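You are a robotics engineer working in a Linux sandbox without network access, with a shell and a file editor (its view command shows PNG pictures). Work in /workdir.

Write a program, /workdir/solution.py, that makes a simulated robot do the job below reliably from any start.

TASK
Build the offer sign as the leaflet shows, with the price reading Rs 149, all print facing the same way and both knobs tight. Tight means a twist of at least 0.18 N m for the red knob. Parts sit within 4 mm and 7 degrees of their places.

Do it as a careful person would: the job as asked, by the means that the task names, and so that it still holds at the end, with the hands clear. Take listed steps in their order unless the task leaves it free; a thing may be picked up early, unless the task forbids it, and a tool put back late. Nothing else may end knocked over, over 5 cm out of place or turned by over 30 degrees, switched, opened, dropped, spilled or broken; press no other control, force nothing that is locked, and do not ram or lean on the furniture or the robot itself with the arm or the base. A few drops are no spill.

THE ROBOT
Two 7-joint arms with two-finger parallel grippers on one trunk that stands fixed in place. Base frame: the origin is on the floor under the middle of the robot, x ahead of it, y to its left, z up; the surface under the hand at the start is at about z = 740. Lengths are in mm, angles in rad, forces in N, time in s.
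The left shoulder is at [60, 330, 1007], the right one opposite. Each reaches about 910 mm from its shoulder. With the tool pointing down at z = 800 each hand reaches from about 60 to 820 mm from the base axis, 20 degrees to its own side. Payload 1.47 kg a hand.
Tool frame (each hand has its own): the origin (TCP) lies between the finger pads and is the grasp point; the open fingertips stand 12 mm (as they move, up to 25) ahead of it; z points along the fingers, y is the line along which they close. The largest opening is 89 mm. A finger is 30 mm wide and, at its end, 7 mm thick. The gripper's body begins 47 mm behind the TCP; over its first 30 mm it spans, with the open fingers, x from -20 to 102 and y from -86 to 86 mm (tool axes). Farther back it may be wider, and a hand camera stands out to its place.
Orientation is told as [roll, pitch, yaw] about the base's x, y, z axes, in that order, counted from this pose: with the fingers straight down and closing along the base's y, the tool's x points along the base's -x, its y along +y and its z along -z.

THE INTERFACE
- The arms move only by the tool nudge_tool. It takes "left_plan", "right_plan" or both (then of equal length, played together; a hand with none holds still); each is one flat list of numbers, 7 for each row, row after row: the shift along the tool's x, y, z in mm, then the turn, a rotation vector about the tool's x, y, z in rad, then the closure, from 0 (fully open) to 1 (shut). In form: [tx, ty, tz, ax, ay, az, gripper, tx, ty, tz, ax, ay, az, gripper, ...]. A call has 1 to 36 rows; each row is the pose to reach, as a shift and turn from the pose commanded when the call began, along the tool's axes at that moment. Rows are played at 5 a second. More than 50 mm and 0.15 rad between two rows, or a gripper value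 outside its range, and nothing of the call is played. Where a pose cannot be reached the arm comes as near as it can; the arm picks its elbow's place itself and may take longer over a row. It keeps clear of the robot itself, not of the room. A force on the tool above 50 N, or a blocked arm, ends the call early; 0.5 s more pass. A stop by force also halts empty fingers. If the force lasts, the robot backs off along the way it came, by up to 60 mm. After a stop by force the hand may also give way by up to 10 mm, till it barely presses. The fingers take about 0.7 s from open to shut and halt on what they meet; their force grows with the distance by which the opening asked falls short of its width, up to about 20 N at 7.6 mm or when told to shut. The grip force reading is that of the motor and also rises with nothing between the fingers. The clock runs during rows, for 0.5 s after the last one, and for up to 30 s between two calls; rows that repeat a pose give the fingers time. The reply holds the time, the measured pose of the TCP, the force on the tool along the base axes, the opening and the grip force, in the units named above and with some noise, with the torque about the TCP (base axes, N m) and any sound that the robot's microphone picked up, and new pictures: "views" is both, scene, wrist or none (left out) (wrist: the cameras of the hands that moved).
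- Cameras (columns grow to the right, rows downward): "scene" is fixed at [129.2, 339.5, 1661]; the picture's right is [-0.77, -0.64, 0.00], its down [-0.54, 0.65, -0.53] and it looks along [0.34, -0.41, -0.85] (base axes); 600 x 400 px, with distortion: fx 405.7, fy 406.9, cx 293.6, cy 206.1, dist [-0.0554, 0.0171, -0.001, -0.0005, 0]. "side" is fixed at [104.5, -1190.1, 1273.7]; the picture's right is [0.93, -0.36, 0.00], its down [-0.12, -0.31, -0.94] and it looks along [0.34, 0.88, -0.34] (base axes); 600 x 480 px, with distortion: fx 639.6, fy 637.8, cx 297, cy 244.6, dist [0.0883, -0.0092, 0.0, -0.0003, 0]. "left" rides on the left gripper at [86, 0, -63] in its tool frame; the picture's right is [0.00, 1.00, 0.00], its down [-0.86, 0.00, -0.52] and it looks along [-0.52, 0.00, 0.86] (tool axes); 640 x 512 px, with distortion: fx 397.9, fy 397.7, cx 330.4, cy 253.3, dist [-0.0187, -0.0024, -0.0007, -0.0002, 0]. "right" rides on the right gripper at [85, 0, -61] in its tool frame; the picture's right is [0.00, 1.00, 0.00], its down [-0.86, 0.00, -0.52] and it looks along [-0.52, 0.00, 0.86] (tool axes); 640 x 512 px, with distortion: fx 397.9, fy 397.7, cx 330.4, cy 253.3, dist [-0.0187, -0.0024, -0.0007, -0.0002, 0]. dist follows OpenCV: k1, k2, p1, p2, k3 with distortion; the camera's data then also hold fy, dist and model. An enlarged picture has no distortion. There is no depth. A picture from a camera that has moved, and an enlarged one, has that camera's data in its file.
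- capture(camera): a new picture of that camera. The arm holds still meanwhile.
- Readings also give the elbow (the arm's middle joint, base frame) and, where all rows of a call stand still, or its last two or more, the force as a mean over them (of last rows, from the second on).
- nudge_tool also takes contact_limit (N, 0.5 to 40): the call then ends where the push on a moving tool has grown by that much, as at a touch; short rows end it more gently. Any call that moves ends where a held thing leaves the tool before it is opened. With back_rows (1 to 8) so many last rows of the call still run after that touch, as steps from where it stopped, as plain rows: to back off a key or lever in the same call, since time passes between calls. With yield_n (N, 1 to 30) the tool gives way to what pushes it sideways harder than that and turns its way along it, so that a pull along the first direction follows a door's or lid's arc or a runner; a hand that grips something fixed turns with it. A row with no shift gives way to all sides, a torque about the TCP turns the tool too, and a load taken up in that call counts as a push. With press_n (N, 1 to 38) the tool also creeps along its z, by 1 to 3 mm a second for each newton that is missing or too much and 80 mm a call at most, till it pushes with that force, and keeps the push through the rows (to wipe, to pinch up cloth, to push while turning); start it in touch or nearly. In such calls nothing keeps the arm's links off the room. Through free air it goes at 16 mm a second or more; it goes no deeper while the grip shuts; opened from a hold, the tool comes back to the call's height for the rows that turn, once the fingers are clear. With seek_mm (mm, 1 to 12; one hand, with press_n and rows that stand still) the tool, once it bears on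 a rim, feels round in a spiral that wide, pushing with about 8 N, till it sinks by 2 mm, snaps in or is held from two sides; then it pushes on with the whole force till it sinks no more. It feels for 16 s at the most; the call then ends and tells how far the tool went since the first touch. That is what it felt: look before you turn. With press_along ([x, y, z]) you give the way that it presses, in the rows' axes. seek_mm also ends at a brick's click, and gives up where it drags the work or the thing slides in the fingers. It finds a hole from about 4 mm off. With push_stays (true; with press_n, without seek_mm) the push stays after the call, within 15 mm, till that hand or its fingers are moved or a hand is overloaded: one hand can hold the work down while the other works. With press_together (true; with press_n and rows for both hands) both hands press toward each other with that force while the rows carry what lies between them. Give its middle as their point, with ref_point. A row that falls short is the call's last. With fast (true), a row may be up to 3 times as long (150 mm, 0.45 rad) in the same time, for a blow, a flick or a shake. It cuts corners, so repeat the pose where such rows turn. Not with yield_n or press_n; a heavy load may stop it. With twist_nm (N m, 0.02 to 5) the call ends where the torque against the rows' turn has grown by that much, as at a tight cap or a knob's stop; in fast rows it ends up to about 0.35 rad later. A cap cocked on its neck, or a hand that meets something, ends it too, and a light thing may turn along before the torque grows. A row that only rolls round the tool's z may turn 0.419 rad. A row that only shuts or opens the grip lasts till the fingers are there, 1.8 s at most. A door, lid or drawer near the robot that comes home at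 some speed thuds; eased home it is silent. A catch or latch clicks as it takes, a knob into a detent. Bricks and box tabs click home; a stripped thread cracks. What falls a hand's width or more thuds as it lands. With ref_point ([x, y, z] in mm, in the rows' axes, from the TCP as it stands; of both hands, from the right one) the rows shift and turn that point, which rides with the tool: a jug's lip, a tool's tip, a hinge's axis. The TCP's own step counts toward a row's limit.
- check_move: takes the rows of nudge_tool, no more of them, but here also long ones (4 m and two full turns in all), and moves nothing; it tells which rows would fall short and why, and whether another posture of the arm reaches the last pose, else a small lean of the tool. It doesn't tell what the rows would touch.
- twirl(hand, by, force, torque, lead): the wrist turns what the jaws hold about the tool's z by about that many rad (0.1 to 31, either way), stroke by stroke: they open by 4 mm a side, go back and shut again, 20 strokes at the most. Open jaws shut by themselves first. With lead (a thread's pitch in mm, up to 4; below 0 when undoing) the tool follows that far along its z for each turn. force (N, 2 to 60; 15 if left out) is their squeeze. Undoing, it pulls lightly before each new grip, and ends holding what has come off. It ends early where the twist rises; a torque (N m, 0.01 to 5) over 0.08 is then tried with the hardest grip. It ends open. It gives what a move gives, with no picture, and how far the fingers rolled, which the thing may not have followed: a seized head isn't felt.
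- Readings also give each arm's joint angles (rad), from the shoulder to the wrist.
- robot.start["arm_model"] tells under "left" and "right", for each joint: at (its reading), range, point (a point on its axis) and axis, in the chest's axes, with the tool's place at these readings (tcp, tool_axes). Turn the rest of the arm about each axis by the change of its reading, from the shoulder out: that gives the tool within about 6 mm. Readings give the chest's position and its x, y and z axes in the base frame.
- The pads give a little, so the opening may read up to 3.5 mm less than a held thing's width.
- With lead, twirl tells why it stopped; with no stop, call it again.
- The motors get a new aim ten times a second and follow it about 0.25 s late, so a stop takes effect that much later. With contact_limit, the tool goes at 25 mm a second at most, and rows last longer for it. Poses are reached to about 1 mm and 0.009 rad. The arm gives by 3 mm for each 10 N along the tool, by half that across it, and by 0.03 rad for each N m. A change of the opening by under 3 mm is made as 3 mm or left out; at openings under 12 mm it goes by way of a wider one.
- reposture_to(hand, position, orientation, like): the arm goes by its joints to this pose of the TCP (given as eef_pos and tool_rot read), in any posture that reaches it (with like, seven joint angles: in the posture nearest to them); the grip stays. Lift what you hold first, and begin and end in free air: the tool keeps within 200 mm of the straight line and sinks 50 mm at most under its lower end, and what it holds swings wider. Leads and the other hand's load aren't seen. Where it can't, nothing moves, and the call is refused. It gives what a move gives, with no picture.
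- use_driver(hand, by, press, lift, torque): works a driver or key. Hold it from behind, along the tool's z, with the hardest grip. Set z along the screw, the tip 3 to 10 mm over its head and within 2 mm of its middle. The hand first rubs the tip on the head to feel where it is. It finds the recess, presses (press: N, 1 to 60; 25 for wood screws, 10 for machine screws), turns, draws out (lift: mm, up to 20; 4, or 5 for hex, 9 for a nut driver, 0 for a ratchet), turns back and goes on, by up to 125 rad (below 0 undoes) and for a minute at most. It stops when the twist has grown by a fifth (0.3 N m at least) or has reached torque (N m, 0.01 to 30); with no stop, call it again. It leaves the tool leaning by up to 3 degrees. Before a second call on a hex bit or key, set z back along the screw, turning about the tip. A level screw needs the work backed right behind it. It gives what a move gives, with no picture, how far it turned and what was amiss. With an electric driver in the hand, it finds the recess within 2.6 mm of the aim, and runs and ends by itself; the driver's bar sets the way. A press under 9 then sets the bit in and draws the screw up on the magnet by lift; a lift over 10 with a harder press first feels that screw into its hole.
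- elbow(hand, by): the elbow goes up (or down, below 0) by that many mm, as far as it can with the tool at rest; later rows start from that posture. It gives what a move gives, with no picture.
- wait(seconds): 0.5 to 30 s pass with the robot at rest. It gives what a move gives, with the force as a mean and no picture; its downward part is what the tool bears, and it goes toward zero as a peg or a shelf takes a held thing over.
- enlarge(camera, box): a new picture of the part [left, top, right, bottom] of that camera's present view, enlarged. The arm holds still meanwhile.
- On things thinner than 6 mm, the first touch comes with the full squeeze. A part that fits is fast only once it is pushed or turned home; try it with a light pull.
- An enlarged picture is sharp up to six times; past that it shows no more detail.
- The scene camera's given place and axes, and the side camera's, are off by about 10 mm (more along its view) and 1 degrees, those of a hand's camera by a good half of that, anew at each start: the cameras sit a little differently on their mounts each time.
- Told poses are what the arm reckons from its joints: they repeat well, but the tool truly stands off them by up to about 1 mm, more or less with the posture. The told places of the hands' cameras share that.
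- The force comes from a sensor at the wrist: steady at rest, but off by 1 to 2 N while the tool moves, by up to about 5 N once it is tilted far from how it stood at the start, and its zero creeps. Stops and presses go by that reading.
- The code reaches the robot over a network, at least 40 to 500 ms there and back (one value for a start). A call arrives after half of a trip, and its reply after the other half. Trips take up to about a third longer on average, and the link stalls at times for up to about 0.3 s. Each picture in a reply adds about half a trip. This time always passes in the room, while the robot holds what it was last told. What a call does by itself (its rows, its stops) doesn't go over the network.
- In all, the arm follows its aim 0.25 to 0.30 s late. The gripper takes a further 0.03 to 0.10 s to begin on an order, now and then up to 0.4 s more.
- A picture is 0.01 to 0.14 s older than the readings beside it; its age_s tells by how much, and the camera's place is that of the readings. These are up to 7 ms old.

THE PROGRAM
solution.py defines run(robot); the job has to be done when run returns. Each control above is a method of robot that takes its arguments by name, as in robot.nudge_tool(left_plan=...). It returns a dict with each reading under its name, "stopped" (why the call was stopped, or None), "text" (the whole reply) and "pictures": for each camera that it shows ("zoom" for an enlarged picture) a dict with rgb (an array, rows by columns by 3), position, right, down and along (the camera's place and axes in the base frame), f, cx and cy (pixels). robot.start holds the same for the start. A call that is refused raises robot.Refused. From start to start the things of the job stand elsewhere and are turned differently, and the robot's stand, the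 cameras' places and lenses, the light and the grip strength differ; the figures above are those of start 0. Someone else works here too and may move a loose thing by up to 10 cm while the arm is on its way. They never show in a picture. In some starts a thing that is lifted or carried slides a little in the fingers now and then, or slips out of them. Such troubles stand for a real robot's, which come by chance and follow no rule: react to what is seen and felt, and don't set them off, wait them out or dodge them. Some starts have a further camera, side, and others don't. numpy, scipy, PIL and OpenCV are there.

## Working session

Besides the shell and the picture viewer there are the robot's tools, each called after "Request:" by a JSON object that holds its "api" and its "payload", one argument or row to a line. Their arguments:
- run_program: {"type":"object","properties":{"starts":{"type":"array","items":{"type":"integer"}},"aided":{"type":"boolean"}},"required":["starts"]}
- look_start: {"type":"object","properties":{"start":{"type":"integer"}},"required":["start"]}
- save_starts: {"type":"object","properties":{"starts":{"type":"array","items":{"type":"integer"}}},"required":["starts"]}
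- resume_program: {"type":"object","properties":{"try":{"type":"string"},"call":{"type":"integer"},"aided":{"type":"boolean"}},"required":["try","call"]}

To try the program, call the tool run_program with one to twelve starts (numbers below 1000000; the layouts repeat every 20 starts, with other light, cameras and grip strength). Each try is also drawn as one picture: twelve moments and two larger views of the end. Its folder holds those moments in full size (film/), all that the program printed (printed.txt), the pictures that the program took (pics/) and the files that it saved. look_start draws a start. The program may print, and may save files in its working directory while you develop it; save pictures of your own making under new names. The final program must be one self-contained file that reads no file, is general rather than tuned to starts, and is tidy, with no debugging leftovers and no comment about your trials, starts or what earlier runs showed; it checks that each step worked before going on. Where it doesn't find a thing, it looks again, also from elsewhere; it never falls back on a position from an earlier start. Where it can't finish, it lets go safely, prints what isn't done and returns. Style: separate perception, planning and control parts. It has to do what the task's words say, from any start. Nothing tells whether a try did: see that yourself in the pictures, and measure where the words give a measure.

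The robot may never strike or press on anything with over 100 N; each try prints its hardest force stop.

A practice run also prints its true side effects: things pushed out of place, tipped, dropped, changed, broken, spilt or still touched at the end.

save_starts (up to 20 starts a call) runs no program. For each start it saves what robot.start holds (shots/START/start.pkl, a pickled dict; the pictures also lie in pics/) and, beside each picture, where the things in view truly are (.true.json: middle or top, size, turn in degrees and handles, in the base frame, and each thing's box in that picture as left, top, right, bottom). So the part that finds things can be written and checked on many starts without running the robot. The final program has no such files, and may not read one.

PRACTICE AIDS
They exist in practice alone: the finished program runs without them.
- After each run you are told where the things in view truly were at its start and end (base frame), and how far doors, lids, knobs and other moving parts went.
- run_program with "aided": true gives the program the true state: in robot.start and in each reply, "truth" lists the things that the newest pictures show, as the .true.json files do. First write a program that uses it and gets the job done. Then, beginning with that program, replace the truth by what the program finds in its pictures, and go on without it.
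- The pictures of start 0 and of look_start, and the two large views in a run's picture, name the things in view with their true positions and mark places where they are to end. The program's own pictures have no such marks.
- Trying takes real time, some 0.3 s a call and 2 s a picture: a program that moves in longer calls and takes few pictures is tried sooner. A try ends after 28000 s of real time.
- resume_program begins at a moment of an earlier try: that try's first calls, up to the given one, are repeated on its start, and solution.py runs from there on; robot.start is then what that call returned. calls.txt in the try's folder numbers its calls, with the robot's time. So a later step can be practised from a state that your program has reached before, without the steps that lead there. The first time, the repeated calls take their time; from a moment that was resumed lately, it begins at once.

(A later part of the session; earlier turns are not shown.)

Request:
{"api": "run_program", "payload": {
  "starts": [100,102,104,107,108,109,110,112,113,114,118,119]
}}

```text
start 100: the program ran to its end; ended at 1367 s after 723 calls; force stops 0; side effects: none; picture: runs/041_start100/film.png
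truly, at the start (base frame, mm): sign foot middle [439.0, -47.0, 757.0], turned -147.0 degrees; sign post middle [369.0, 179.0, 824.0], turned -88.0 degrees; sign post middle [439.0, 182.0, 824.0], turned -88.0 degrees; red price rail middle [536.0, 315.0, 761.0], turned -170.0 degrees; rupee price block middle [426.0, -318.0, 781.0], turned -89.0 degrees; one price block middle [499.0, -242.0, 781.0], turned -89.0 degrees; four price block middle [502.0, -386.0, 781.0], turned -89.0 degrees; nine price block middle [424.0, -243.0, 781.0], turned -89.0 degrees; black top rail middle [436.0, 252.0, 768.0], turned 2.0 degrees; offer poster middle [573.0, -313.0, 781.0], turned -89.0 degrees; red knob middle [368.0, -276.0, 754.0], turned 91.0 degrees; red knob middle [369.0, -356.0, 754.0], turned 91.0 degrees; five price block middle [501.0, -314.0, 781.0], turned -89.0 degrees; seven price block middle [427.0, -390.0, 781.0], turned -89.0 degrees; price block tray middle [466.0, -314.0, 752.0], turned -89.0 degrees; sign frame tray middle [435.0, 257.0, 754.0], turned -88.0 degrees
truly, at the end (base frame, mm): sign foot middle [439.0, -47.0, 757.0], turned -147.0 degrees; sign post middle [354.0, -101.0, 830.0], turned -151.0 degrees; sign post middle [523.0, 8.0, 830.0], turned 30.0 degrees; red price rail middle [438.0, -46.0, 815.0], turned -147.0 degrees; rupee price block middle [488.0, -14.0, 846.0], turned -145.0 degrees; one price block middle [454.0, -36.0, 846.0], turned -145.0 degrees; four price block middle [422.0, -57.0, 846.0], turned -145.0 degrees; nine price block middle [387.0, -80.0, 846.0], turned -145.0 degrees; black top rail middle [438.0, -46.0, 900.0], turned -147.0 degrees; offer poster middle [438.0, -45.0, 932.0], turned -147.0 degrees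; red knob middle [354.0, -101.0, 905.0], turned 92.0 degrees; red knob middle [523.0, 8.0, 905.0], turned 82.0 degrees; seven price block middle [426.0, -390.0, 781.0], turned -89.0 degrees; five price block middle [500.0, -314.0, 781.0], turned -89.0 degrees; price block tray middle [465.0, -314.0, 752.0], turned -89.0 degrees; sign frame tray middle [435.0, 256.0, 754.0], turned -88.0 degrees
The sign is built.
sim 1367s cpu 66s calls 723

start 102: the program ran to its end; ended at 1206 s after 683 calls; force stops 0; side effects: none; picture: runs/041_start102/film.png
truly, at the start (base frame, mm): sign foot middle [587.0, 48.0, 757.0], turned -87.0 degrees; sign post middle [500.0, 297.0, 824.0], turned -93.0 degrees; sign post middle [570.0, 294.0, 824.0], turned -93.0 degrees; red price rail middle [462.0, 290.0, 759.0], turned -94.0 degrees; rupee price block middle [502.0, -212.0, 781.0], turned -93.0 degrees; one price block middle [581.0, -141.0, 781.0], turned -93.0 degrees; four price block middle [596.0, -313.0, 779.0], turned 177.0 degrees; nine price block middle [506.0, -137.0, 781.0], turned -93.0 degrees; black top rail middle [689.0, 245.0, 764.0], turned -88.0 degrees; offer poster middle [651.0, -217.0, 781.0], turned -93.0 degrees; red knob middle [448.0, -166.0, 754.0], turned 87.0 degrees; red knob middle [443.0, -246.0, 754.0], turned 87.0 degrees; seven price block middle [498.0, -284.0, 781.0], turned -93.0 degrees; five price block middle [577.0, -213.0, 781.0], turned -93.0 degrees; price block tray middle [542.0, -211.0, 752.0], turned -93.0 degrees; sign frame tray middle [574.0, 368.0, 754.0], turned -93.0 degrees
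truly, at the end (base frame, mm): sign foot middle [549.0, 53.0, 757.0], turned -61.0 degrees; sign post middle [598.0, -34.0, 830.0], turned 25.0 degrees; sign post middle [500.0, 141.0, 830.0], turned -154.0 degrees; red price rail middle [549.0, 53.0, 815.0], turned -61.0 degrees; rupee price block middle [520.0, 105.0, 846.0], turned -58.0 degrees; one price block middle [540.0, 69.0, 846.0], turned -59.0 degrees; four price block middle [559.0, 36.0, 846.0], turned -59.0 degrees; nine price block middle [579.0, -1.0, 846.0], turned -59.0 degrees; black top rail middle [549.0, 54.0, 900.0], turned -60.0 degrees; offer poster middle [549.0, 54.0, 932.0], turned -61.0 degrees; red knob middle [500.0, 141.0, 905.0], turned 4.0 degrees; red knob middle [598.0, -34.0, 905.0], turned -7.0 degrees; seven price block middle [499.0, -284.0, 781.0], turned -93.0 degrees; sign frame tray middle [574.0, 368.0, 754.0], turned -93.0 degrees
The sign is built.
sim 1206s cpu 68s calls 683

start 104: the program ran to its end; ended at 2920 s after 2029 calls; force stops 0; side effects: none; picture: runs/041_start104/film.png
truly, at the start (base frame, mm): sign foot middle [610.0, -8.0, 757.0], turned 174.0 degrees; sign post middle [508.0, 265.0, 824.0], turned -91.0 degrees; sign post middle [578.0, 264.0, 824.0], turned -91.0 degrees; red price rail middle [543.0, 396.0, 763.0], turned 176.0 degrees; rupee price block middle [517.0, -221.0, 781.0], turned -86.0 degrees; one price block middle [587.0, -142.0, 781.0], turned -86.0 degrees; four price block middle [596.0, -286.0, 781.0], turned -86.0 degrees; nine price block middle [512.0, -147.0, 781.0], turned -86.0 degrees; black top rail middle [553.0, 469.0, 753.0], turned -5.0 degrees; offer poster middle [664.0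, -209.0, 781.0], turned -86.0 degrees; red knob middle [458.0, -182.0, 754.0], turned 94.0 degrees; red knob middle [463.0, -262.0, 754.0], turned 94.0 degrees; seven price block middle [522.0, -293.0, 781.0], turned -86.0 degrees; five price block middle [592.0, -214.0, 781.0], turned -86.0 degrees; sign frame tray middle [579.0, 338.0, 754.0], turned -91.0 degrees; price block tray middle [557.0, -216.0, 752.0], turned -86.0 degrees
truly, at the end (base frame, mm): sign foot middle [540.0, 3.0, 757.0], turned 174.0 degrees; sign post middle [440.0, 13.0, 830.0], turned -99.0 degrees; sign post middle [639.0, -7.0, 830.0], turned -8.0 degrees; red price rail middle [540.0, 3.0, 815.0], turned 174.0 degrees; rupee price block middle [598.0, -3.0, 846.0], turned 175.0 degrees; one price block middle [558.0, 1.0, 846.0], turned 173.0 degrees; four price block middle [520.0, 5.0, 846.0], turned 177.0 degrees; nine price block middle [479.0, 9.0, 846.0], turned 174.0 degrees; black top rail middle [539.0, 3.0, 900.0], turned -5.0 degrees; offer poster middle [482.0, 163.0, 740.0], turned 175.0 degrees; red knob middle [639.0, -7.0, 905.0], turned 61.0 degrees; red knob middle [440.0, 13.0, 905.0], turned 59.0 degrees; seven price block middle [521.0, -293.0, 781.0], turned -87.0 degrees; sign frame tray middle [575.0, 346.0, 754.0], turned -95.0 degrees
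537s pick !! the fingers didn't close on the top rail
554s pick !! the fingers met something at the top rail
585s pick !! the fingers didn't close on the top rail
621s pick !! the fingers didn't close on the top rail
639s pick !! the fingers met something at the top rail
664s pick !! the top rail doesn't come free
Stopped, as nothing came of it. Not done: fit the poster, check the sign.
sim 2920s cpu 158s calls 2029

start 107: the program ran to its end; ended at 1293 s after 704 calls; force stops 0; side effects: none; picture: runs/041_start107/film.png
truly, at the start (base frame, mm): sign foot middle [593.0, -29.0, 757.0], turned -13.0 degrees; sign post middle [478.0, 223.0, 824.0], turned -94.0 degrees; sign post middle [548.0, 219.0, 824.0], turned -94.0 degrees; red price rail middle [550.0, 414.0, 754.0], turned 176.0 degrees; rupee price block middle [536.0, -265.0, 781.0], turned -100.0 degrees; one price block middle [623.0, -204.0, 781.0], turned -100.0 degrees; four price block middle [598.0, -346.0, 781.0], turned -100.0 degrees; nine price block middle [549.0, -191.0, 781.0], turned -100.0 degrees; black top rail middle [553.0, 288.0, 768.0], turned -4.0 degrees; offer poster middle [682.0, -288.0, 781.0], turned -100.0 degrees; red knob middle [488.0, -213.0, 754.0], turned 80.0 degrees; red knob middle [474.0, -292.0, 754.0], turned 80.0 degrees; seven price block middle [524.0, -336.0, 781.0], turned -100.0 degrees; five price block middle [611.0, -275.0, 781.0], turned -100.0 degrees; price block tray middle [576.0, -269.0, 752.0], turned -100.0 degrees; sign frame tray middle [553.0, 293.0, 754.0], turned -94.0 degrees
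truly, at the end (base frame, mm): sign foot middle [535.0, -10.0, 757.0], turned -8.0 degrees; sign post middle [634.0, -25.0, 830.0], turned 79.0 degrees; sign post middle [435.0, 4.0, 830.0], turned -101.0 degrees; red price rail middle [535.0, -10.0, 815.0], turned -9.0 degrees; rupee price block middle [476.0, -1.0, 846.0], turned -6.0 degrees; one price block middle [517.0, -7.0, 846.0], turned -6.0 degrees; four price block middle [555.0, -13.0, 846.0], turned -7.0 degrees; nine price block middle [596.0, -19.0, 846.0], turned -6.0 degrees; black top rail middle [535.0, -10.0, 900.0], turned -8.0 degrees; offer poster middle [536.0, -10.0, 932.0], turned -8.0 degrees; red knob middle [435.0, 4.0, 905.0], turned 59.0 degrees; red knob middle [634.0, -25.0, 905.0], turned 54.0 degrees; seven price block middle [523.0, -336.0, 781.0], turned -100.0 degrees; sign frame tray middle [553.0, 293.0, 754.0], turned -94.0 degrees
The sign is built.
sim 1293s cpu 70s calls 704

start 108: the program ran to its end; ended at 1354 s after 727 calls; force stops 0; side effects: none; picture: runs/041_start108/film.png
truly, at the start (base frame, mm): sign foot middle [533.0, 43.0, 757.0], turned -17.0 degrees; sign post middle [445.0, 270.0, 824.0], turned -90.0 degrees; sign post middle [515.0, 270.0, 824.0], turned -90.0 degrees; red price rail middle [451.0, 425.0, 763.0], turned -155.0 degrees; rupee price block middle [477.0, -211.0, 781.0], turned -87.0 degrees; one price block middle [549.0, -133.0, 781.0], turned -87.0 degrees; four price block middle [612.0, -335.0, 773.0], turned -18.0 degrees; nine price block middle [474.0, -137.0, 781.0], turned -87.0 degrees; black top rail middle [515.0, 340.0, 768.0], turned 0.0 degrees; offer poster middle [624.0, -202.0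, 781.0], turned -87.0 degrees; red knob middle [418.0, -171.0, 754.0], turned 93.0 degrees; red knob middle [422.0, -251.0, 754.0], turned 93.0 degrees; five price block middle [552.0, -205.0, 781.0], turned -87.0 degrees; seven price block middle [480.0, -283.0, 781.0], turned -87.0 degrees; price block tray middle [517.0, -207.0, 752.0], turned -87.0 degrees; sign leaflet middle [804.0, -3.0, 873.0], turned -85.0 degrees
truly, at the end (base frame, mm): sign foot middle [503.0, 49.0, 757.0], turned -18.0 degrees; sign post middle [598.0, 18.0, 830.0], turned 68.0 degrees; sign post middle [408.0, 80.0, 830.0], turned -112.0 degrees; red price rail middle [503.0, 49.0, 815.0], turned -18.0 degrees; rupee price block middle [447.0, 67.0, 846.0], turned -16.0 degrees; one price block middle [486.0, 54.0, 846.0], turned -16.0 degrees; four price block middle [521.0, 42.0, 846.0], turned -16.0 degrees; nine price block middle [562.0, 29.0, 846.0], turned -16.0 degrees; black top rail middle [503.0, 49.0, 900.0], turned -18.0 degrees; offer poster middle [503.0, 47.0, 932.0], turned -18.0 degrees; red knob middle [408.0, 79.0, 905.0], turned 47.0 degrees; red knob middle [598.0, 17.0, 905.0], turned 42.0 degrees; seven price block middle [479.0, -283.0, 781.0], turned -88.0 degrees; sign frame tray middle [515.0, 345.0, 754.0], turned -90.0 degrees
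The sign is built.
sim 1354s cpu 68s calls 727

start 109: the program ran to its end; ended at 1231 s after 681 calls; force stops 0; side effects: none; picture: runs/041_start109/film.png
truly, at the start (base frame, mm): sign foot middle [486.0, -98.0, 757.0], turned 155.0 degrees; sign post middle [462.0, 115.0, 824.0], turned -79.0 degrees; sign post middle [531.0, 129.0, 824.0], turned -79.0 degrees; red price rail middle [518.0, 257.0, 763.0], turned 7.0 degrees; rupee price block middle [470.0, -369.0, 781.0], turned -94.0 degrees; one price block middle [551.0, -300.0, 781.0], turned -94.0 degrees; four price block middle [539.0, -443.0, 781.0], turned -94.0 degrees; nine price block middle [476.0, -294.0, 781.0], turned -94.0 degrees; black top rail middle [517.0, 198.0, 768.0], turned 11.0 degrees; offer poster middle [617.0, -377.0, 781.0], turned -94.0 degrees; red knob middle [416.0, -321.0, 754.0], turned 86.0 degrees; red knob middle [410.0, -401.0, 754.0], turned 86.0 degrees; seven price block middle [464.0, -440.0, 781.0], turned -94.0 degrees; five price block middle [545.0, -371.0, 781.0], turned -94.0 degrees; price block tray middle [510.0, -369.0, 752.0], turned -94.0 degrees; sign frame tray middle [516.0, 203.0, 754.0], turned -79.0 degrees
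truly, at the end (base frame, mm): sign foot middle [476.0, -70.0, 757.0], turned 172.0 degrees; sign post middle [376.0, -55.0, 830.0], turned -102.0 degrees; sign post middle [575.0, -84.0, 830.0], turned 169.0 degrees; red price rail middle [476.0, -70.0, 815.0], turned 172.0 degrees; rupee price block middle [534.0, -78.0, 846.0], turned 174.0 degrees; one price block middle [494.0, -72.0, 846.0], turned 174.0 degrees; four price block middle [456.0, -67.0, 846.0], turned 174.0 degrees; nine price block middle [414.0, -61.0, 846.0], turned 174.0 degrees; black top rail middle [475.0, -70.0, 900.0], turned -8.0 degrees; offer poster middle [476.0, -69.0, 932.0], turned 172.0 degrees; red knob middle [575.0, -84.0, 905.0], turned 57.0 degrees; red knob middle [376.0, -55.0, 905.0], turned 55.0 degrees; seven price block middle [464.0, -440.0, 781.0], turned -95.0 degrees; five price block middle [544.0, -371.0, 781.0], turned -95.0 degrees; price block tray middle [509.0, -368.0, 752.0], turned -95.0 degrees
The sign is built.
sim 1231s cpu 62s calls 681

start 110: the program ran to its end; ended at 517 s after 295 calls; force stops 0; side effects: none; picture: runs/041_start110/film.png
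truly, at the start (base frame, mm): sign foot middle [509.0, -53.0, 757.0], turned 33.0 degrees; sign post middle [386.0, 163.0, 824.0], turned -90.0 degrees; sign post middle [456.0, 162.0, 824.0], turned -90.0 degrees; red price rail middle [443.0, 344.0, 761.0], turned -3.0 degrees; rupee price block middle [443.0, -311.0, 781.0], turned -91.0 degrees; one price block middle [520.0, -238.0, 781.0], turned -91.0 degrees; four price block middle [552.0, -473.0, 750.0], turned -163.0 degrees; nine price block middle [445.0, -236.0, 781.0], turned -91.0 degrees; black top rail middle [427.0, 258.0, 768.0], turned 179.0 degrees; offer poster middle [590.0, -311.0, 781.0], turned -91.0 degrees; red knob middle [387.0, -267.0, 754.0], turned 89.0 degrees; red knob middle [385.0, -347.0, 754.0], turned 89.0 degrees; seven price block middle [442.0, -383.0, 781.0], turned -91.0 degrees; five price block middle [518.0, -310.0, 781.0], turned -91.0 degrees; price block tray middle [483.0, -309.0, 752.0], turned -91.0 degrees; sign frame tray middle [457.0, 237.0, 754.0], turned -90.0 degrees
truly, at the end (base frame, mm): sign foot middle [509.0, -53.0, 757.0], turned 33.0 degrees; sign post middle [593.0, 1.0, 830.0], turned -147.0 degrees; sign post middle [425.0, -107.0, 830.0], turned -57.0 degrees; red price rail middle [509.0, -54.0, 815.0], turned 33.0 degrees; rupee price block middle [459.0, -87.0, 846.0], turned 33.0 degrees; one price block middle [445.0, 55.0, 773.0], turned 33.0 degrees; four price block middle [552.0, -473.0, 750.0], turned -163.0 degrees; nine price block middle [445.0, -236.0, 781.0], turned -91.0 degrees; black top rail middle [426.0, 258.0, 768.0], turned 179.0 degrees; offer poster middle [590.0, -311.0, 781.0], turned -91.0 degrees; red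 knob middle [387.0, -267.0, 754.0], turned 89.0 degrees; red knob middle [385.0, -347.0, 754.0], turned 89.0 degrees; seven price block middle [442.0, -383.0, 781.0], turned -91.0 degrees; five price block middle [518.0, -310.0, 781.0], turned -91.0 degrees; price block tray middle [483.0, -309.0, 752.0], turned -91.0 degrees; sign frame tray middle [456.0, 237.0, 754.0], turned -90.0 degrees
385s insert !! the 1 met something on its way down
398s insert !! the 1 met something on its way down
413s insert !! the 1 met something on its way down
422s insert !! the 1 met something on its way down
430s insert !! the 1 met something on its way down
439s insert !! the 1 met something on its way down
448s insert !! the 1 met something on its way down
456s insert !! the 1 met something on its way down
465s insert !! the 1 met something on its way down
473s insert !! the 1 met something on its way down
Stopped, as the 1 met something on its way down. Not done: fit the 1, fit the 4, fit the 9, fit the top rail, fit the knob, tighten the knob, fit the knob, tighten the knob, fit the poster, check the sign.
sim 517s cpu 63s calls 295

start 112: the program ran to its end; ended at 1360 s after 684 calls; force stops 0; side effects: none; picture: runs/041_start112/film.png
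truly, at the start (base frame, mm): sign foot middle [576.0, -115.0, 757.0], turned 166.0 degrees; sign post middle [504.0, 113.0, 824.0], turned -89.0 degrees; sign post middle [574.0, 114.0, 824.0], turned -89.0 degrees; red price rail middle [513.0, 283.0, 762.0], turned -14.0 degrees; rupee price block middle [546.0, -389.0, 781.0], turned -103.0 degrees; one price block middle [636.0, -333.0, 781.0], turned -103.0 degrees; four price block middle [604.0, -473.0, 781.0], turned -103.0 degrees; nine price block middle [563.0, -316.0, 781.0], turned -103.0 degrees; black top rail middle [654.0, 99.0, 764.0], turned -98.0 degrees; offer poster middle [690.0, -419.0, 781.0], turned -103.0 degrees; red knob middle [500.0, -335.0, 754.0], turned 77.0 degrees; red knob middle [482.0, -413.0, 754.0], turned 77.0 degrees; sign frame tray middle [572.0, 189.0, 754.0], turned -89.0 degrees; seven price block middle [530.0, -460.0, 781.0], turned -103.0 degrees; five price block middle [620.0, -403.0, 781.0], turned -103.0 degrees; price block tray middle [586.0, -395.0, 752.0], turned -103.0 degrees
truly, at the end (base frame, mm): sign foot middle [453.0, -110.0, 757.0], turned 98.0 degrees; sign post middle [467.0, -209.0, 830.0], turned 5.0 degrees; sign post middle [439.0, -11.0, 830.0], turned 4.0 degrees; red price rail middle [453.0, -110.0, 815.0], turned 98.0 degrees; rupee price block middle [462.0, -169.0, 846.0], turned 100.0 degrees; one price block middle [456.0, -128.0, 846.0], turned 100.0 degrees; four price block middle [450.0, -91.0, 846.0], turned 101.0 degrees; nine price block middle [444.0, -49.0, 846.0], turned 101.0 degrees; black top rail middle [452.0, -111.0, 900.0], turned -82.0 degrees; offer poster middle [454.0, -112.0, 932.0], turned 98.0 degrees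; red knob middle [467.0, -209.0, 905.0], turned 149.0 degrees; red knob middle [439.0, -11.0, 905.0], turned 155.0 degrees; seven price block middle [530.0, -460.0, 781.0], turned -103.0 degrees; five price block middle [620.0, -403.0, 781.0], turned -103.0 degrees; price block tray middle [586.0, -395.0, 752.0], turned -103.0 degrees
1325s insert !! the right arm stopped: stopped in row 2 (right hand): the held thing left the tool; the commanded pose is now the measured one
The sign is built.
sim 1360s cpu 64s calls 684

start 113: the program ran to its end; ended at 1337 s after 661 calls; force stops 0; side effects: none; picture: runs/041_start113/film.png
truly, at the start (base frame, mm): sign foot middle [494.0, -35.0, 757.0], turned -120.0 degrees; sign post middle [445.0, 178.0, 824.0], turned -95.0 degrees; sign post middle [514.0, 173.0, 824.0], turned -95.0 degrees; red price rail middle [568.0, 304.0, 763.0], turned 2.0 degrees; rupee price block middle [489.0, -303.0, 781.0], turned -91.0 degrees; one price block middle [566.0, -230.0, 781.0], turned -91.0 degrees; four price block middle [628.0, -437.0, 773.0], turned 172.0 degrees; nine price block middle [491.0, -228.0, 781.0], turned -91.0 degrees; black top rail middle [616.0, 223.0, 767.0], turned -177.0 degrees; offer poster middle [636.0, -303.0, 781.0], turned -91.0 degrees; red knob middle [433.0, -259.0, 754.0], turned 89.0 degrees; red knob middle [432.0, -339.0, 754.0], turned 89.0 degrees; five price block middle [564.0, -302.0, 781.0], turned -91.0 degrees; seven price block middle [488.0, -375.0, 781.0], turned -91.0 degrees; price block tray middle [529.0, -301.0, 752.0], turned -91.0 degrees; sign frame tray middle [521.0, 247.0, 754.0], turned -95.0 degrees
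truly, at the end (base frame, mm): sign foot middle [494.0, -35.0, 757.0], turned -120.0 degrees; sign post middle [444.0, -122.0, 830.0], turned -124.0 degrees; sign post middle [545.0, 51.0, 830.0], turned 147.0 degrees; red price rail middle [494.0, -35.0, 815.0], turned -120.0 degrees; rupee price block middle [524.0, 16.0, 846.0], turned -118.0 degrees; one price block middle [503.0, -20.0, 846.0], turned -120.0 degrees; four price block middle [484.0, -53.0, 846.0], turned -119.0 degrees; nine price block middle [463.0, -89.0, 846.0], turned -118.0 degrees; black top rail middle [494.0, -36.0, 900.0], turned 60.0 degrees; offer poster middle [495.0, -35.0, 932.0], turned -120.0 degrees; red knob middle [444.0, -122.0, 905.0], turned 125.0 degrees; red knob middle [545.0, 51.0, 905.0], turned 125.0 degrees; seven price block middle [487.0, -375.0, 781.0], turned -91.0 degrees; five price block middle [563.0, -302.0, 781.0], turned -91.0 degrees; price block tray middle [528.0, -301.0, 752.0], turned -91.0 degrees
The sign is built.
sim 1336s cpu 65s calls 661

start 114: the program ran to its end; ended at 1285 s after 732 calls; force stops 0; side effects: none; picture: runs/041_start114/film.png
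truly, at the start (base frame, mm): sign foot middle [654.0, 37.0, 757.0], turned -92.0 degrees; sign post middle [545.0, 220.0, 824.0], turned -90.0 degrees; sign post middle [615.0, 220.0, 824.0], turned -90.0 degrees; red price rail middle [609.0, 418.0, 758.0], turned 149.0 degrees; rupee price block middle [572.0, -271.0, 781.0], turned -95.0 degrees; one price block middle [654.0, -203.0, 781.0], turned -95.0 degrees; four price block middle [640.0, -347.0, 781.0], turned -95.0 degrees; nine price block middle [579.0, -196.0, 781.0], turned -95.0 degrees; black top rail middle [700.0, 291.0, 767.0], turned -165.0 degrees; offer poster middle [719.0, -282.0, 781.0], turned -95.0 degrees; red knob middle [520.0, -222.0, 754.0], turned 85.0 degrees; red knob middle [512.0, -302.0, 754.0], turned 85.0 degrees; seven price block middle [565.0, -342.0, 781.0], turned -95.0 degrees; five price block middle [647.0, -275.0, 781.0], turned -95.0 degrees; price block tray middle [612.0, -272.0, 752.0], turned -95.0 degrees; sign frame tray middle [615.0, 295.0, 754.0], turned -90.0 degrees
truly, at the end (base frame, mm): sign foot middle [537.0, 16.0, 757.0], turned -65.0 degrees; sign post middle [494.0, 107.0, 830.0], turned -68.0 degrees; sign post middle [580.0, -74.0, 830.0], turned 21.0 degrees; red price rail middle [537.0, 16.0, 815.0], turned -65.0 degrees; rupee price block middle [511.0, 70.0, 846.0], turned -63.0 degrees; one price block middle [529.0, 33.0, 846.0], turned -62.0 degrees; four price block middle [546.0, -2.0, 846.0], turned -62.0 degrees; nine price block middle [564.0, -39.0, 846.0], turned -62.0 degrees; black top rail middle [537.0, 17.0, 900.0], turned 116.0 degrees; offer poster middle [536.0, 16.0, 932.0], turned -64.0 degrees; red knob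 middle [580.0, -74.0, 905.0], turned -10.0 degrees; red knob middle [494.0, 107.0, 905.0], turned -2.0 degrees; seven price block middle [565.0, -343.0, 781.0], turned -95.0 degrees
The sign is built.
sim 1285s cpu 63s calls 732

start 118: the program ran to its end; ended at 1254 s after 704 calls; force stops 0; side effects: none; picture: runs/041_start118/film.png
truly, at the start (base frame, mm): sign foot middle [616.0, -44.0, 757.0], turned -47.0 degrees; sign post middle [550.0, 161.0, 824.0], turned -83.0 degrees; sign post middle [620.0, 170.0, 824.0], turned -83.0 degrees; red price rail middle [538.0, 308.0, 763.0], turned 174.0 degrees; rupee price block middle [570.0, -303.0, 781.0], turned -91.0 degrees; one price block middle [646.0, -229.0, 781.0], turned -91.0 degrees; four price block middle [682.0, -385.0, 779.0], turned 121.0 degrees; nine price block middle [571.0, -228.0, 781.0], turned -91.0 degrees; black top rail middle [611.0, 239.0, 768.0], turned 7.0 degrees; offer poster middle [717.0, -302.0, 781.0], turned -91.0 degrees; red knob middle [513.0, -259.0, 754.0], turned 89.0 degrees; red knob middle [512.0, -339.0, 754.0], turned 89.0 degrees; seven price block middle [568.0, -375.0, 781.0], turned -91.0 degrees; five price block middle [645.0, -301.0, 781.0], turned -91.0 degrees; price block tray middle [610.0, -300.0, 752.0], turned -91.0 degrees; sign frame tray middle [610.0, 244.0, 754.0], turned -83.0 degrees
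truly, at the end (base frame, mm): sign foot middle [536.0, -38.0, 757.0], turned -95.0 degrees; sign post middle [527.0, -138.0, 830.0], turned 81.0 degrees; sign post middle [546.0, 62.0, 830.0], turned 172.0 degrees; red price rail middle [537.0, -38.0, 815.0], turned -96.0 degrees; rupee price block middle [542.0, 21.0, 846.0], turned -94.0 degrees; one price block middle [538.0, -19.0, 846.0], turned -94.0 degrees; four price block middle [534.0, -58.0, 846.0], turned -93.0 degrees; nine price block middle [530.0, -100.0, 846.0], turned -93.0 degrees; black top rail middle [537.0, -38.0, 900.0], turned -95.0 degrees; offer poster middle [537.0, -38.0, 932.0], turned -95.0 degrees; red knob middle [546.0, 62.0, 905.0], turned 147.0 degrees; red knob middle [527.0, -138.0, 905.0], turned 153.0 degrees; seven price block middle [567.0, -375.0, 781.0], turned -91.0 degrees
The sign is built.
sim 1254s cpu 66s calls 704

start 119: the program ran to its end; ended at 1689 s after 912 calls; force stops 2, the hardest at 50 N; side effects: none; picture: runs/041_start119/film.png
truly, at the start (base frame, mm): sign foot middle [611.0, 22.0, 757.0], turned 8.0 degrees; sign post middle [474.0, 273.0, 824.0], turned -93.0 degrees; sign post middle [543.0, 269.0, 824.0], turned -93.0 degrees; red price rail middle [552.0, 409.0, 763.0], turned -3.0 degrees; rupee price block middle [505.0, -226.0, 781.0], turned -93.0 degrees; one price block middle [584.0, -155.0, 781.0], turned -93.0 degrees; four price block middle [605.0, -313.0, 780.0], turned 159.0 degrees; nine price block middle [509.0, -151.0, 781.0], turned -93.0 degrees; black top rail middle [548.0, 339.0, 768.0], turned -3.0 degrees; offer poster middle [652.0, -230.0, 781.0], turned -93.0 degrees; red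 knob middle [450.0, -180.0, 754.0], turned 87.0 degrees; red knob middle [446.0, -260.0, 754.0], turned 87.0 degrees; five price block middle [580.0, -227.0, 781.0], turned -93.0 degrees; seven price block middle [501.0, -298.0, 781.0], turned -93.0 degrees; price block tray middle [545.0, -225.0, 752.0], turned -93.0 degrees; sign frame tray middle [548.0, 344.0, 754.0], turned -93.0 degrees
truly, at the end (base frame, mm): sign foot middle [525.0, 13.0, 757.0], turned 3.0 degrees; sign post middle [624.0, 18.0, 830.0], turned -1.0 degrees; sign post middle [425.0, 8.0, 830.0], turned -90.0 degrees; red price rail middle [524.0, 13.0, 815.0], turned 3.0 degrees; rupee price block middle [466.0, 9.0, 846.0], turned 5.0 degrees; one price block middle [506.0, 11.0, 846.0], turned 5.0 degrees; four price block middle [544.0, 13.0, 846.0], turned 5.0 degrees; nine price block middle [586.0, 16.0, 846.0], turned 6.0 degrees; black top rail middle [525.0, 13.0, 900.0], turned 3.0 degrees; offer poster middle [525.0, 13.0, 932.0], turned 4.0 degrees; red knob middle [425.0, 8.0, 905.0], turned 67.0 degrees; red knob middle [624.0, 18.0, 905.0], turned 44.0 degrees; seven price block middle [501.0, -298.0, 781.0], turned -93.0 degrees; sign frame tray middle [548.0, 344.0, 754.0], turned -93.0 degrees
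280s insert !! the left arm stopped: stopped in row 17 (left hand): the force on the tool passed its limit at 50 N (the readings are from after the stop); the commanded pose is now the measured one
288s insert !! the left arm stopped: stopped in row 2 (left hand): the force on the tool passed its limit at 50 N (the readings are from after the stop); the commanded pose is now the measured one
The sign is built.
sim 1689s cpu 72s calls 912
```

```bash
cd /workdir; n=$(grep -n "install Rs" runs/041_start110/trace.txt | head -1 | cut -d: -f1); sed -n "$n,$((n+75))p" runs/041_start110/trace.txt | grep -v "follow foot" | cut -c1-150
```

```text
  271 #150 p30 install Rs price rail [-59.7,0,6]
  271 #150 p30  read block@[441.9, -382.7, 780.3] y89 l1
  271 #150 p30   park left
  276 #151 p30   = study block@[441.9, -382.8, 780.5] y-90 l1 [None, None]
  285 #155 p31   = study 7@[441.9, -383.0, 780.3] y-90 l0 ['7', None]
  285 #155 p31   = study 9@[444.2, -236.3, 780.9] y-91 l0 ['9', None]
  285 #155 p31   = study Rs@[443.3, -310.9, 780.5] y-90 l0 ['Rs', None]
  285 #155 p31   = study 1@[519.6, -238.1, 781.1] y-91 l0 ['1', None]
  285 #155 p31   = study 4@[552.7, -473.3, 749.7] y-162 l89 ['4', None]
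  285 #155 p31   = study 5@[518.1, -309.7, 781.1] y-91 l0 ['5', None]
  285 #155 p31  pick Rs@[443.3, -310.9, 780.5] y-90 l0 G([0, 0, 66] a[0.0, 0.0, -1.0] w20)
  293 #158 p32   follow Rs s0.94 c1.00 [1.   0.97 0.94 0.99] [78 91 69 49] d [ 0.3 -0.1  0.1] [-0.1  0.  -0.2]
  299 #161 p32   = wrench [0.4, -0.2, 0.1, 0.03, 0.05, -0.01] at [443.1, -312.0, 813.8] w43.9
  300 #162 p32   = set_fingers 0 -> 20.2 28.0N
  303 #164 p32   = wrench [0.6, -0.2, -0.3, 0.03, 0.09, -0.02] at [443.5, -311.8, 832.2] w20.2
  306 #167 p33   follow Rs s0.77 c1.00 [0.99] [34] d [ 0.7  0.1 -0.3] [ 0.1 -0.6  0. ]
  306 #167 p33  insert price rail@[509.5, -53.6, 814.6] y32 l0 [-59.7, 0.0, 6.0]
  306 #167 p33   park right
  318 #172 p34   follow Rs s0.77 c1.00 [1.] [34] d [0.2 0.1 4.8] [0.  0.1 0. ]
  318 #172 p34   follow price rail s0.93 c1.00 [1.] [153] d [0.1 0.1 0. ] [-0.  0. -0.]
  324 #176 p35   follow Rs s0.72 c1.00 [0.93] [34] d [ 0.1  0.  -0.1] [ 0.1  0.1 -0. ]
  324 #176 p35   follow price rail s0.86 c1.00 [0.94] [108] d [ 0.1 -0.   0. ] [-0.  0.  0.]
  327 #178 p35   = wrench [0.9, -0.2, -0.2, 0.04, 0.13, -0.01] at [458.1, -85.7, 899.7] w20.2
  330 #180 p35   = wrench [0.8, -0.3, -0.3, 0.04, 0.11, -0.01] at [458.7, -85.7, 890.2] w20.2
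  333 #183 p35   = set_fingers 44 -> 43.9 0.0N
  333 #183 p35  confirm Rs@[459.5, -85.9, 845.7] y32 l0
  336 #186 p36   park right
  345 #190 p37   follow Rs s0.83 c1.00 [1.   0.85] [46 38] d [-0.2 -0.   0.1] [0.3 0.1 2.8]
  345 #190 p37 install 1 price rail [-18.6,0,6]
  345 #190 p37  park right
  350 #191 p37  pick 1@[519.6, -238.1, 781.1] y-91 l0 G([0, 0, 66] a[0.0, 0.0, -1.0] w20)
  357 #195 p38   follow 1 s0.85 c1.00 [0.89 0.87 0.97] [66 61 44] d [-0.1  0.  -0.3] [-0.1  0.7  0.5]
  363 #198 p38   = wrench [0.7, 0.0, -0.2, 0.01, 0.1, -0.02] at [519.1, -238.3, 814.0] w43.9
  364 #199 p38   = set_fingers 0 -> 20.2 27.9N
  367 #201 p38   = wrench [0.7, -0.2, -0.3, 0.04, 0.1, -0.02] at [519.3, -238.4, 831.4] w20.2
  369 #204 p39   follow 1 s0.57 c1.00 [0.81] [24] d [-0.4  0.1 -0.4] [0.  2.5 0. ]
  369 #204 p39  insert price rail@[509.7, -53.1, 814.6] y32 l0 [-18.6, 0.0, 6.0]
  369 #204 p39   park right
  381 #209 p40   follow 1 s0.55 c1.00 [0.62] [82] d [ 4.8 -0.  -3.8] [0.1 2.  0.1]
  381 #209 p40   follow price rail s0.91 c1.00 [0.96] [160] d [-0.1 -0.   0. ] [-0. -0.  0.]
  385 #211 p40   >> nudge_tool {'contact_limit': 5} stopped in row 1 (right hand): the force on the tool changed by as much as was asked; the commande
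  385 #211 p40   !! Setback the 1 met something on its way down
  385 #211 p40 recover
  388 #213 p40 install 1 price rail [-18.6,0,6]
  388 #213 p40  insert price rail@[509.4, -53.5, 814.7] y32 l0 [-18.6, 0.0, 6.0]
  388 #213 p40   park right
  395 #217 p41   follow 1 s0.44 c1.00 [0.5] [82] d [1.6 0.1 2.4] [0.2 0.5 0.1]
  395 #217 p41   follow price rail s0.89 c1.00 [0.95] [150] d [-0.2  0.   0. ] [-0. -0. -0.]
  398 #219 p41   >> nudge_tool {'contact_limit': 5} stopped in row 1 (right hand): the force on the tool changed by as much as was asked; the commande
  398 #219 p41   !! Setback the 1 met something on its way down
  398 #219 p41 recover
  401 #221 p41 install 1 price rail [-18.6,0,6]
  401 #221 p41  insert price rail@[509.5, -53.5, 814.7] y33 l0 [-18.6, 0.0, 6.0]
  401 #221 p41   park right
  409 #225 p42   follow 1 s0.54 c1.00 [0.61] [82] d [-1.   0.1  0.5] [-0.1 -0.6 -0.1]
  409 #225 p42   follow price rail s0.90 c1.00 [0.96] [142] d [-0.1 -0.1  0. ] [-0.  -0.   0.1]
  413 #227 p42   >> nudge_tool {'contact_limit': 5} stopped in row 1 (right hand): the force on the tool changed by as much as was asked; the commande
  413 #227 p42   !! Setback the 1 met something on its way down
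  413 #227 p42 recover
  416 #229 p42 install 1 price rail [-18.6,0,6]
  416 #229 p42  insert price rail@[509.6, -53.3, 814.7] y33 l0 [-18.6, 0.0, 6.0]
  418 #232 p43   follow 1 s0.54 c1.00 [0.6] [82] d [-0.4 -0.1  0.3] [ 0.  -0.3 -0.2]
  418 #232 p43   follow price rail s0.93 c1.00 [0.99] [146] d [-0.2  0.1  0. ] [-0.  0.  0.]
  422 #234 p43   >> nudge_tool {'contact_limit': 5} stopped in row 1 (right hand): the force on the tool changed by as much as was asked; the commande
  422 #234 p43   !! Setback the 1 met something on its way down
  422 #234 p43 recover
  425 #236 p43 install 1 price rail [-18.6,0,6]
  425 #236 p43  insert price rail@[509.3, -53.9, 814.7] y33 l0 [-18.6, 0.0, 6.0]
  427 #239 p44   follow 1 s0.53 c1.00 [0.6] [82] d [-0.2 -0.   0. ] [ 0.  -0.1 -0.1]
```

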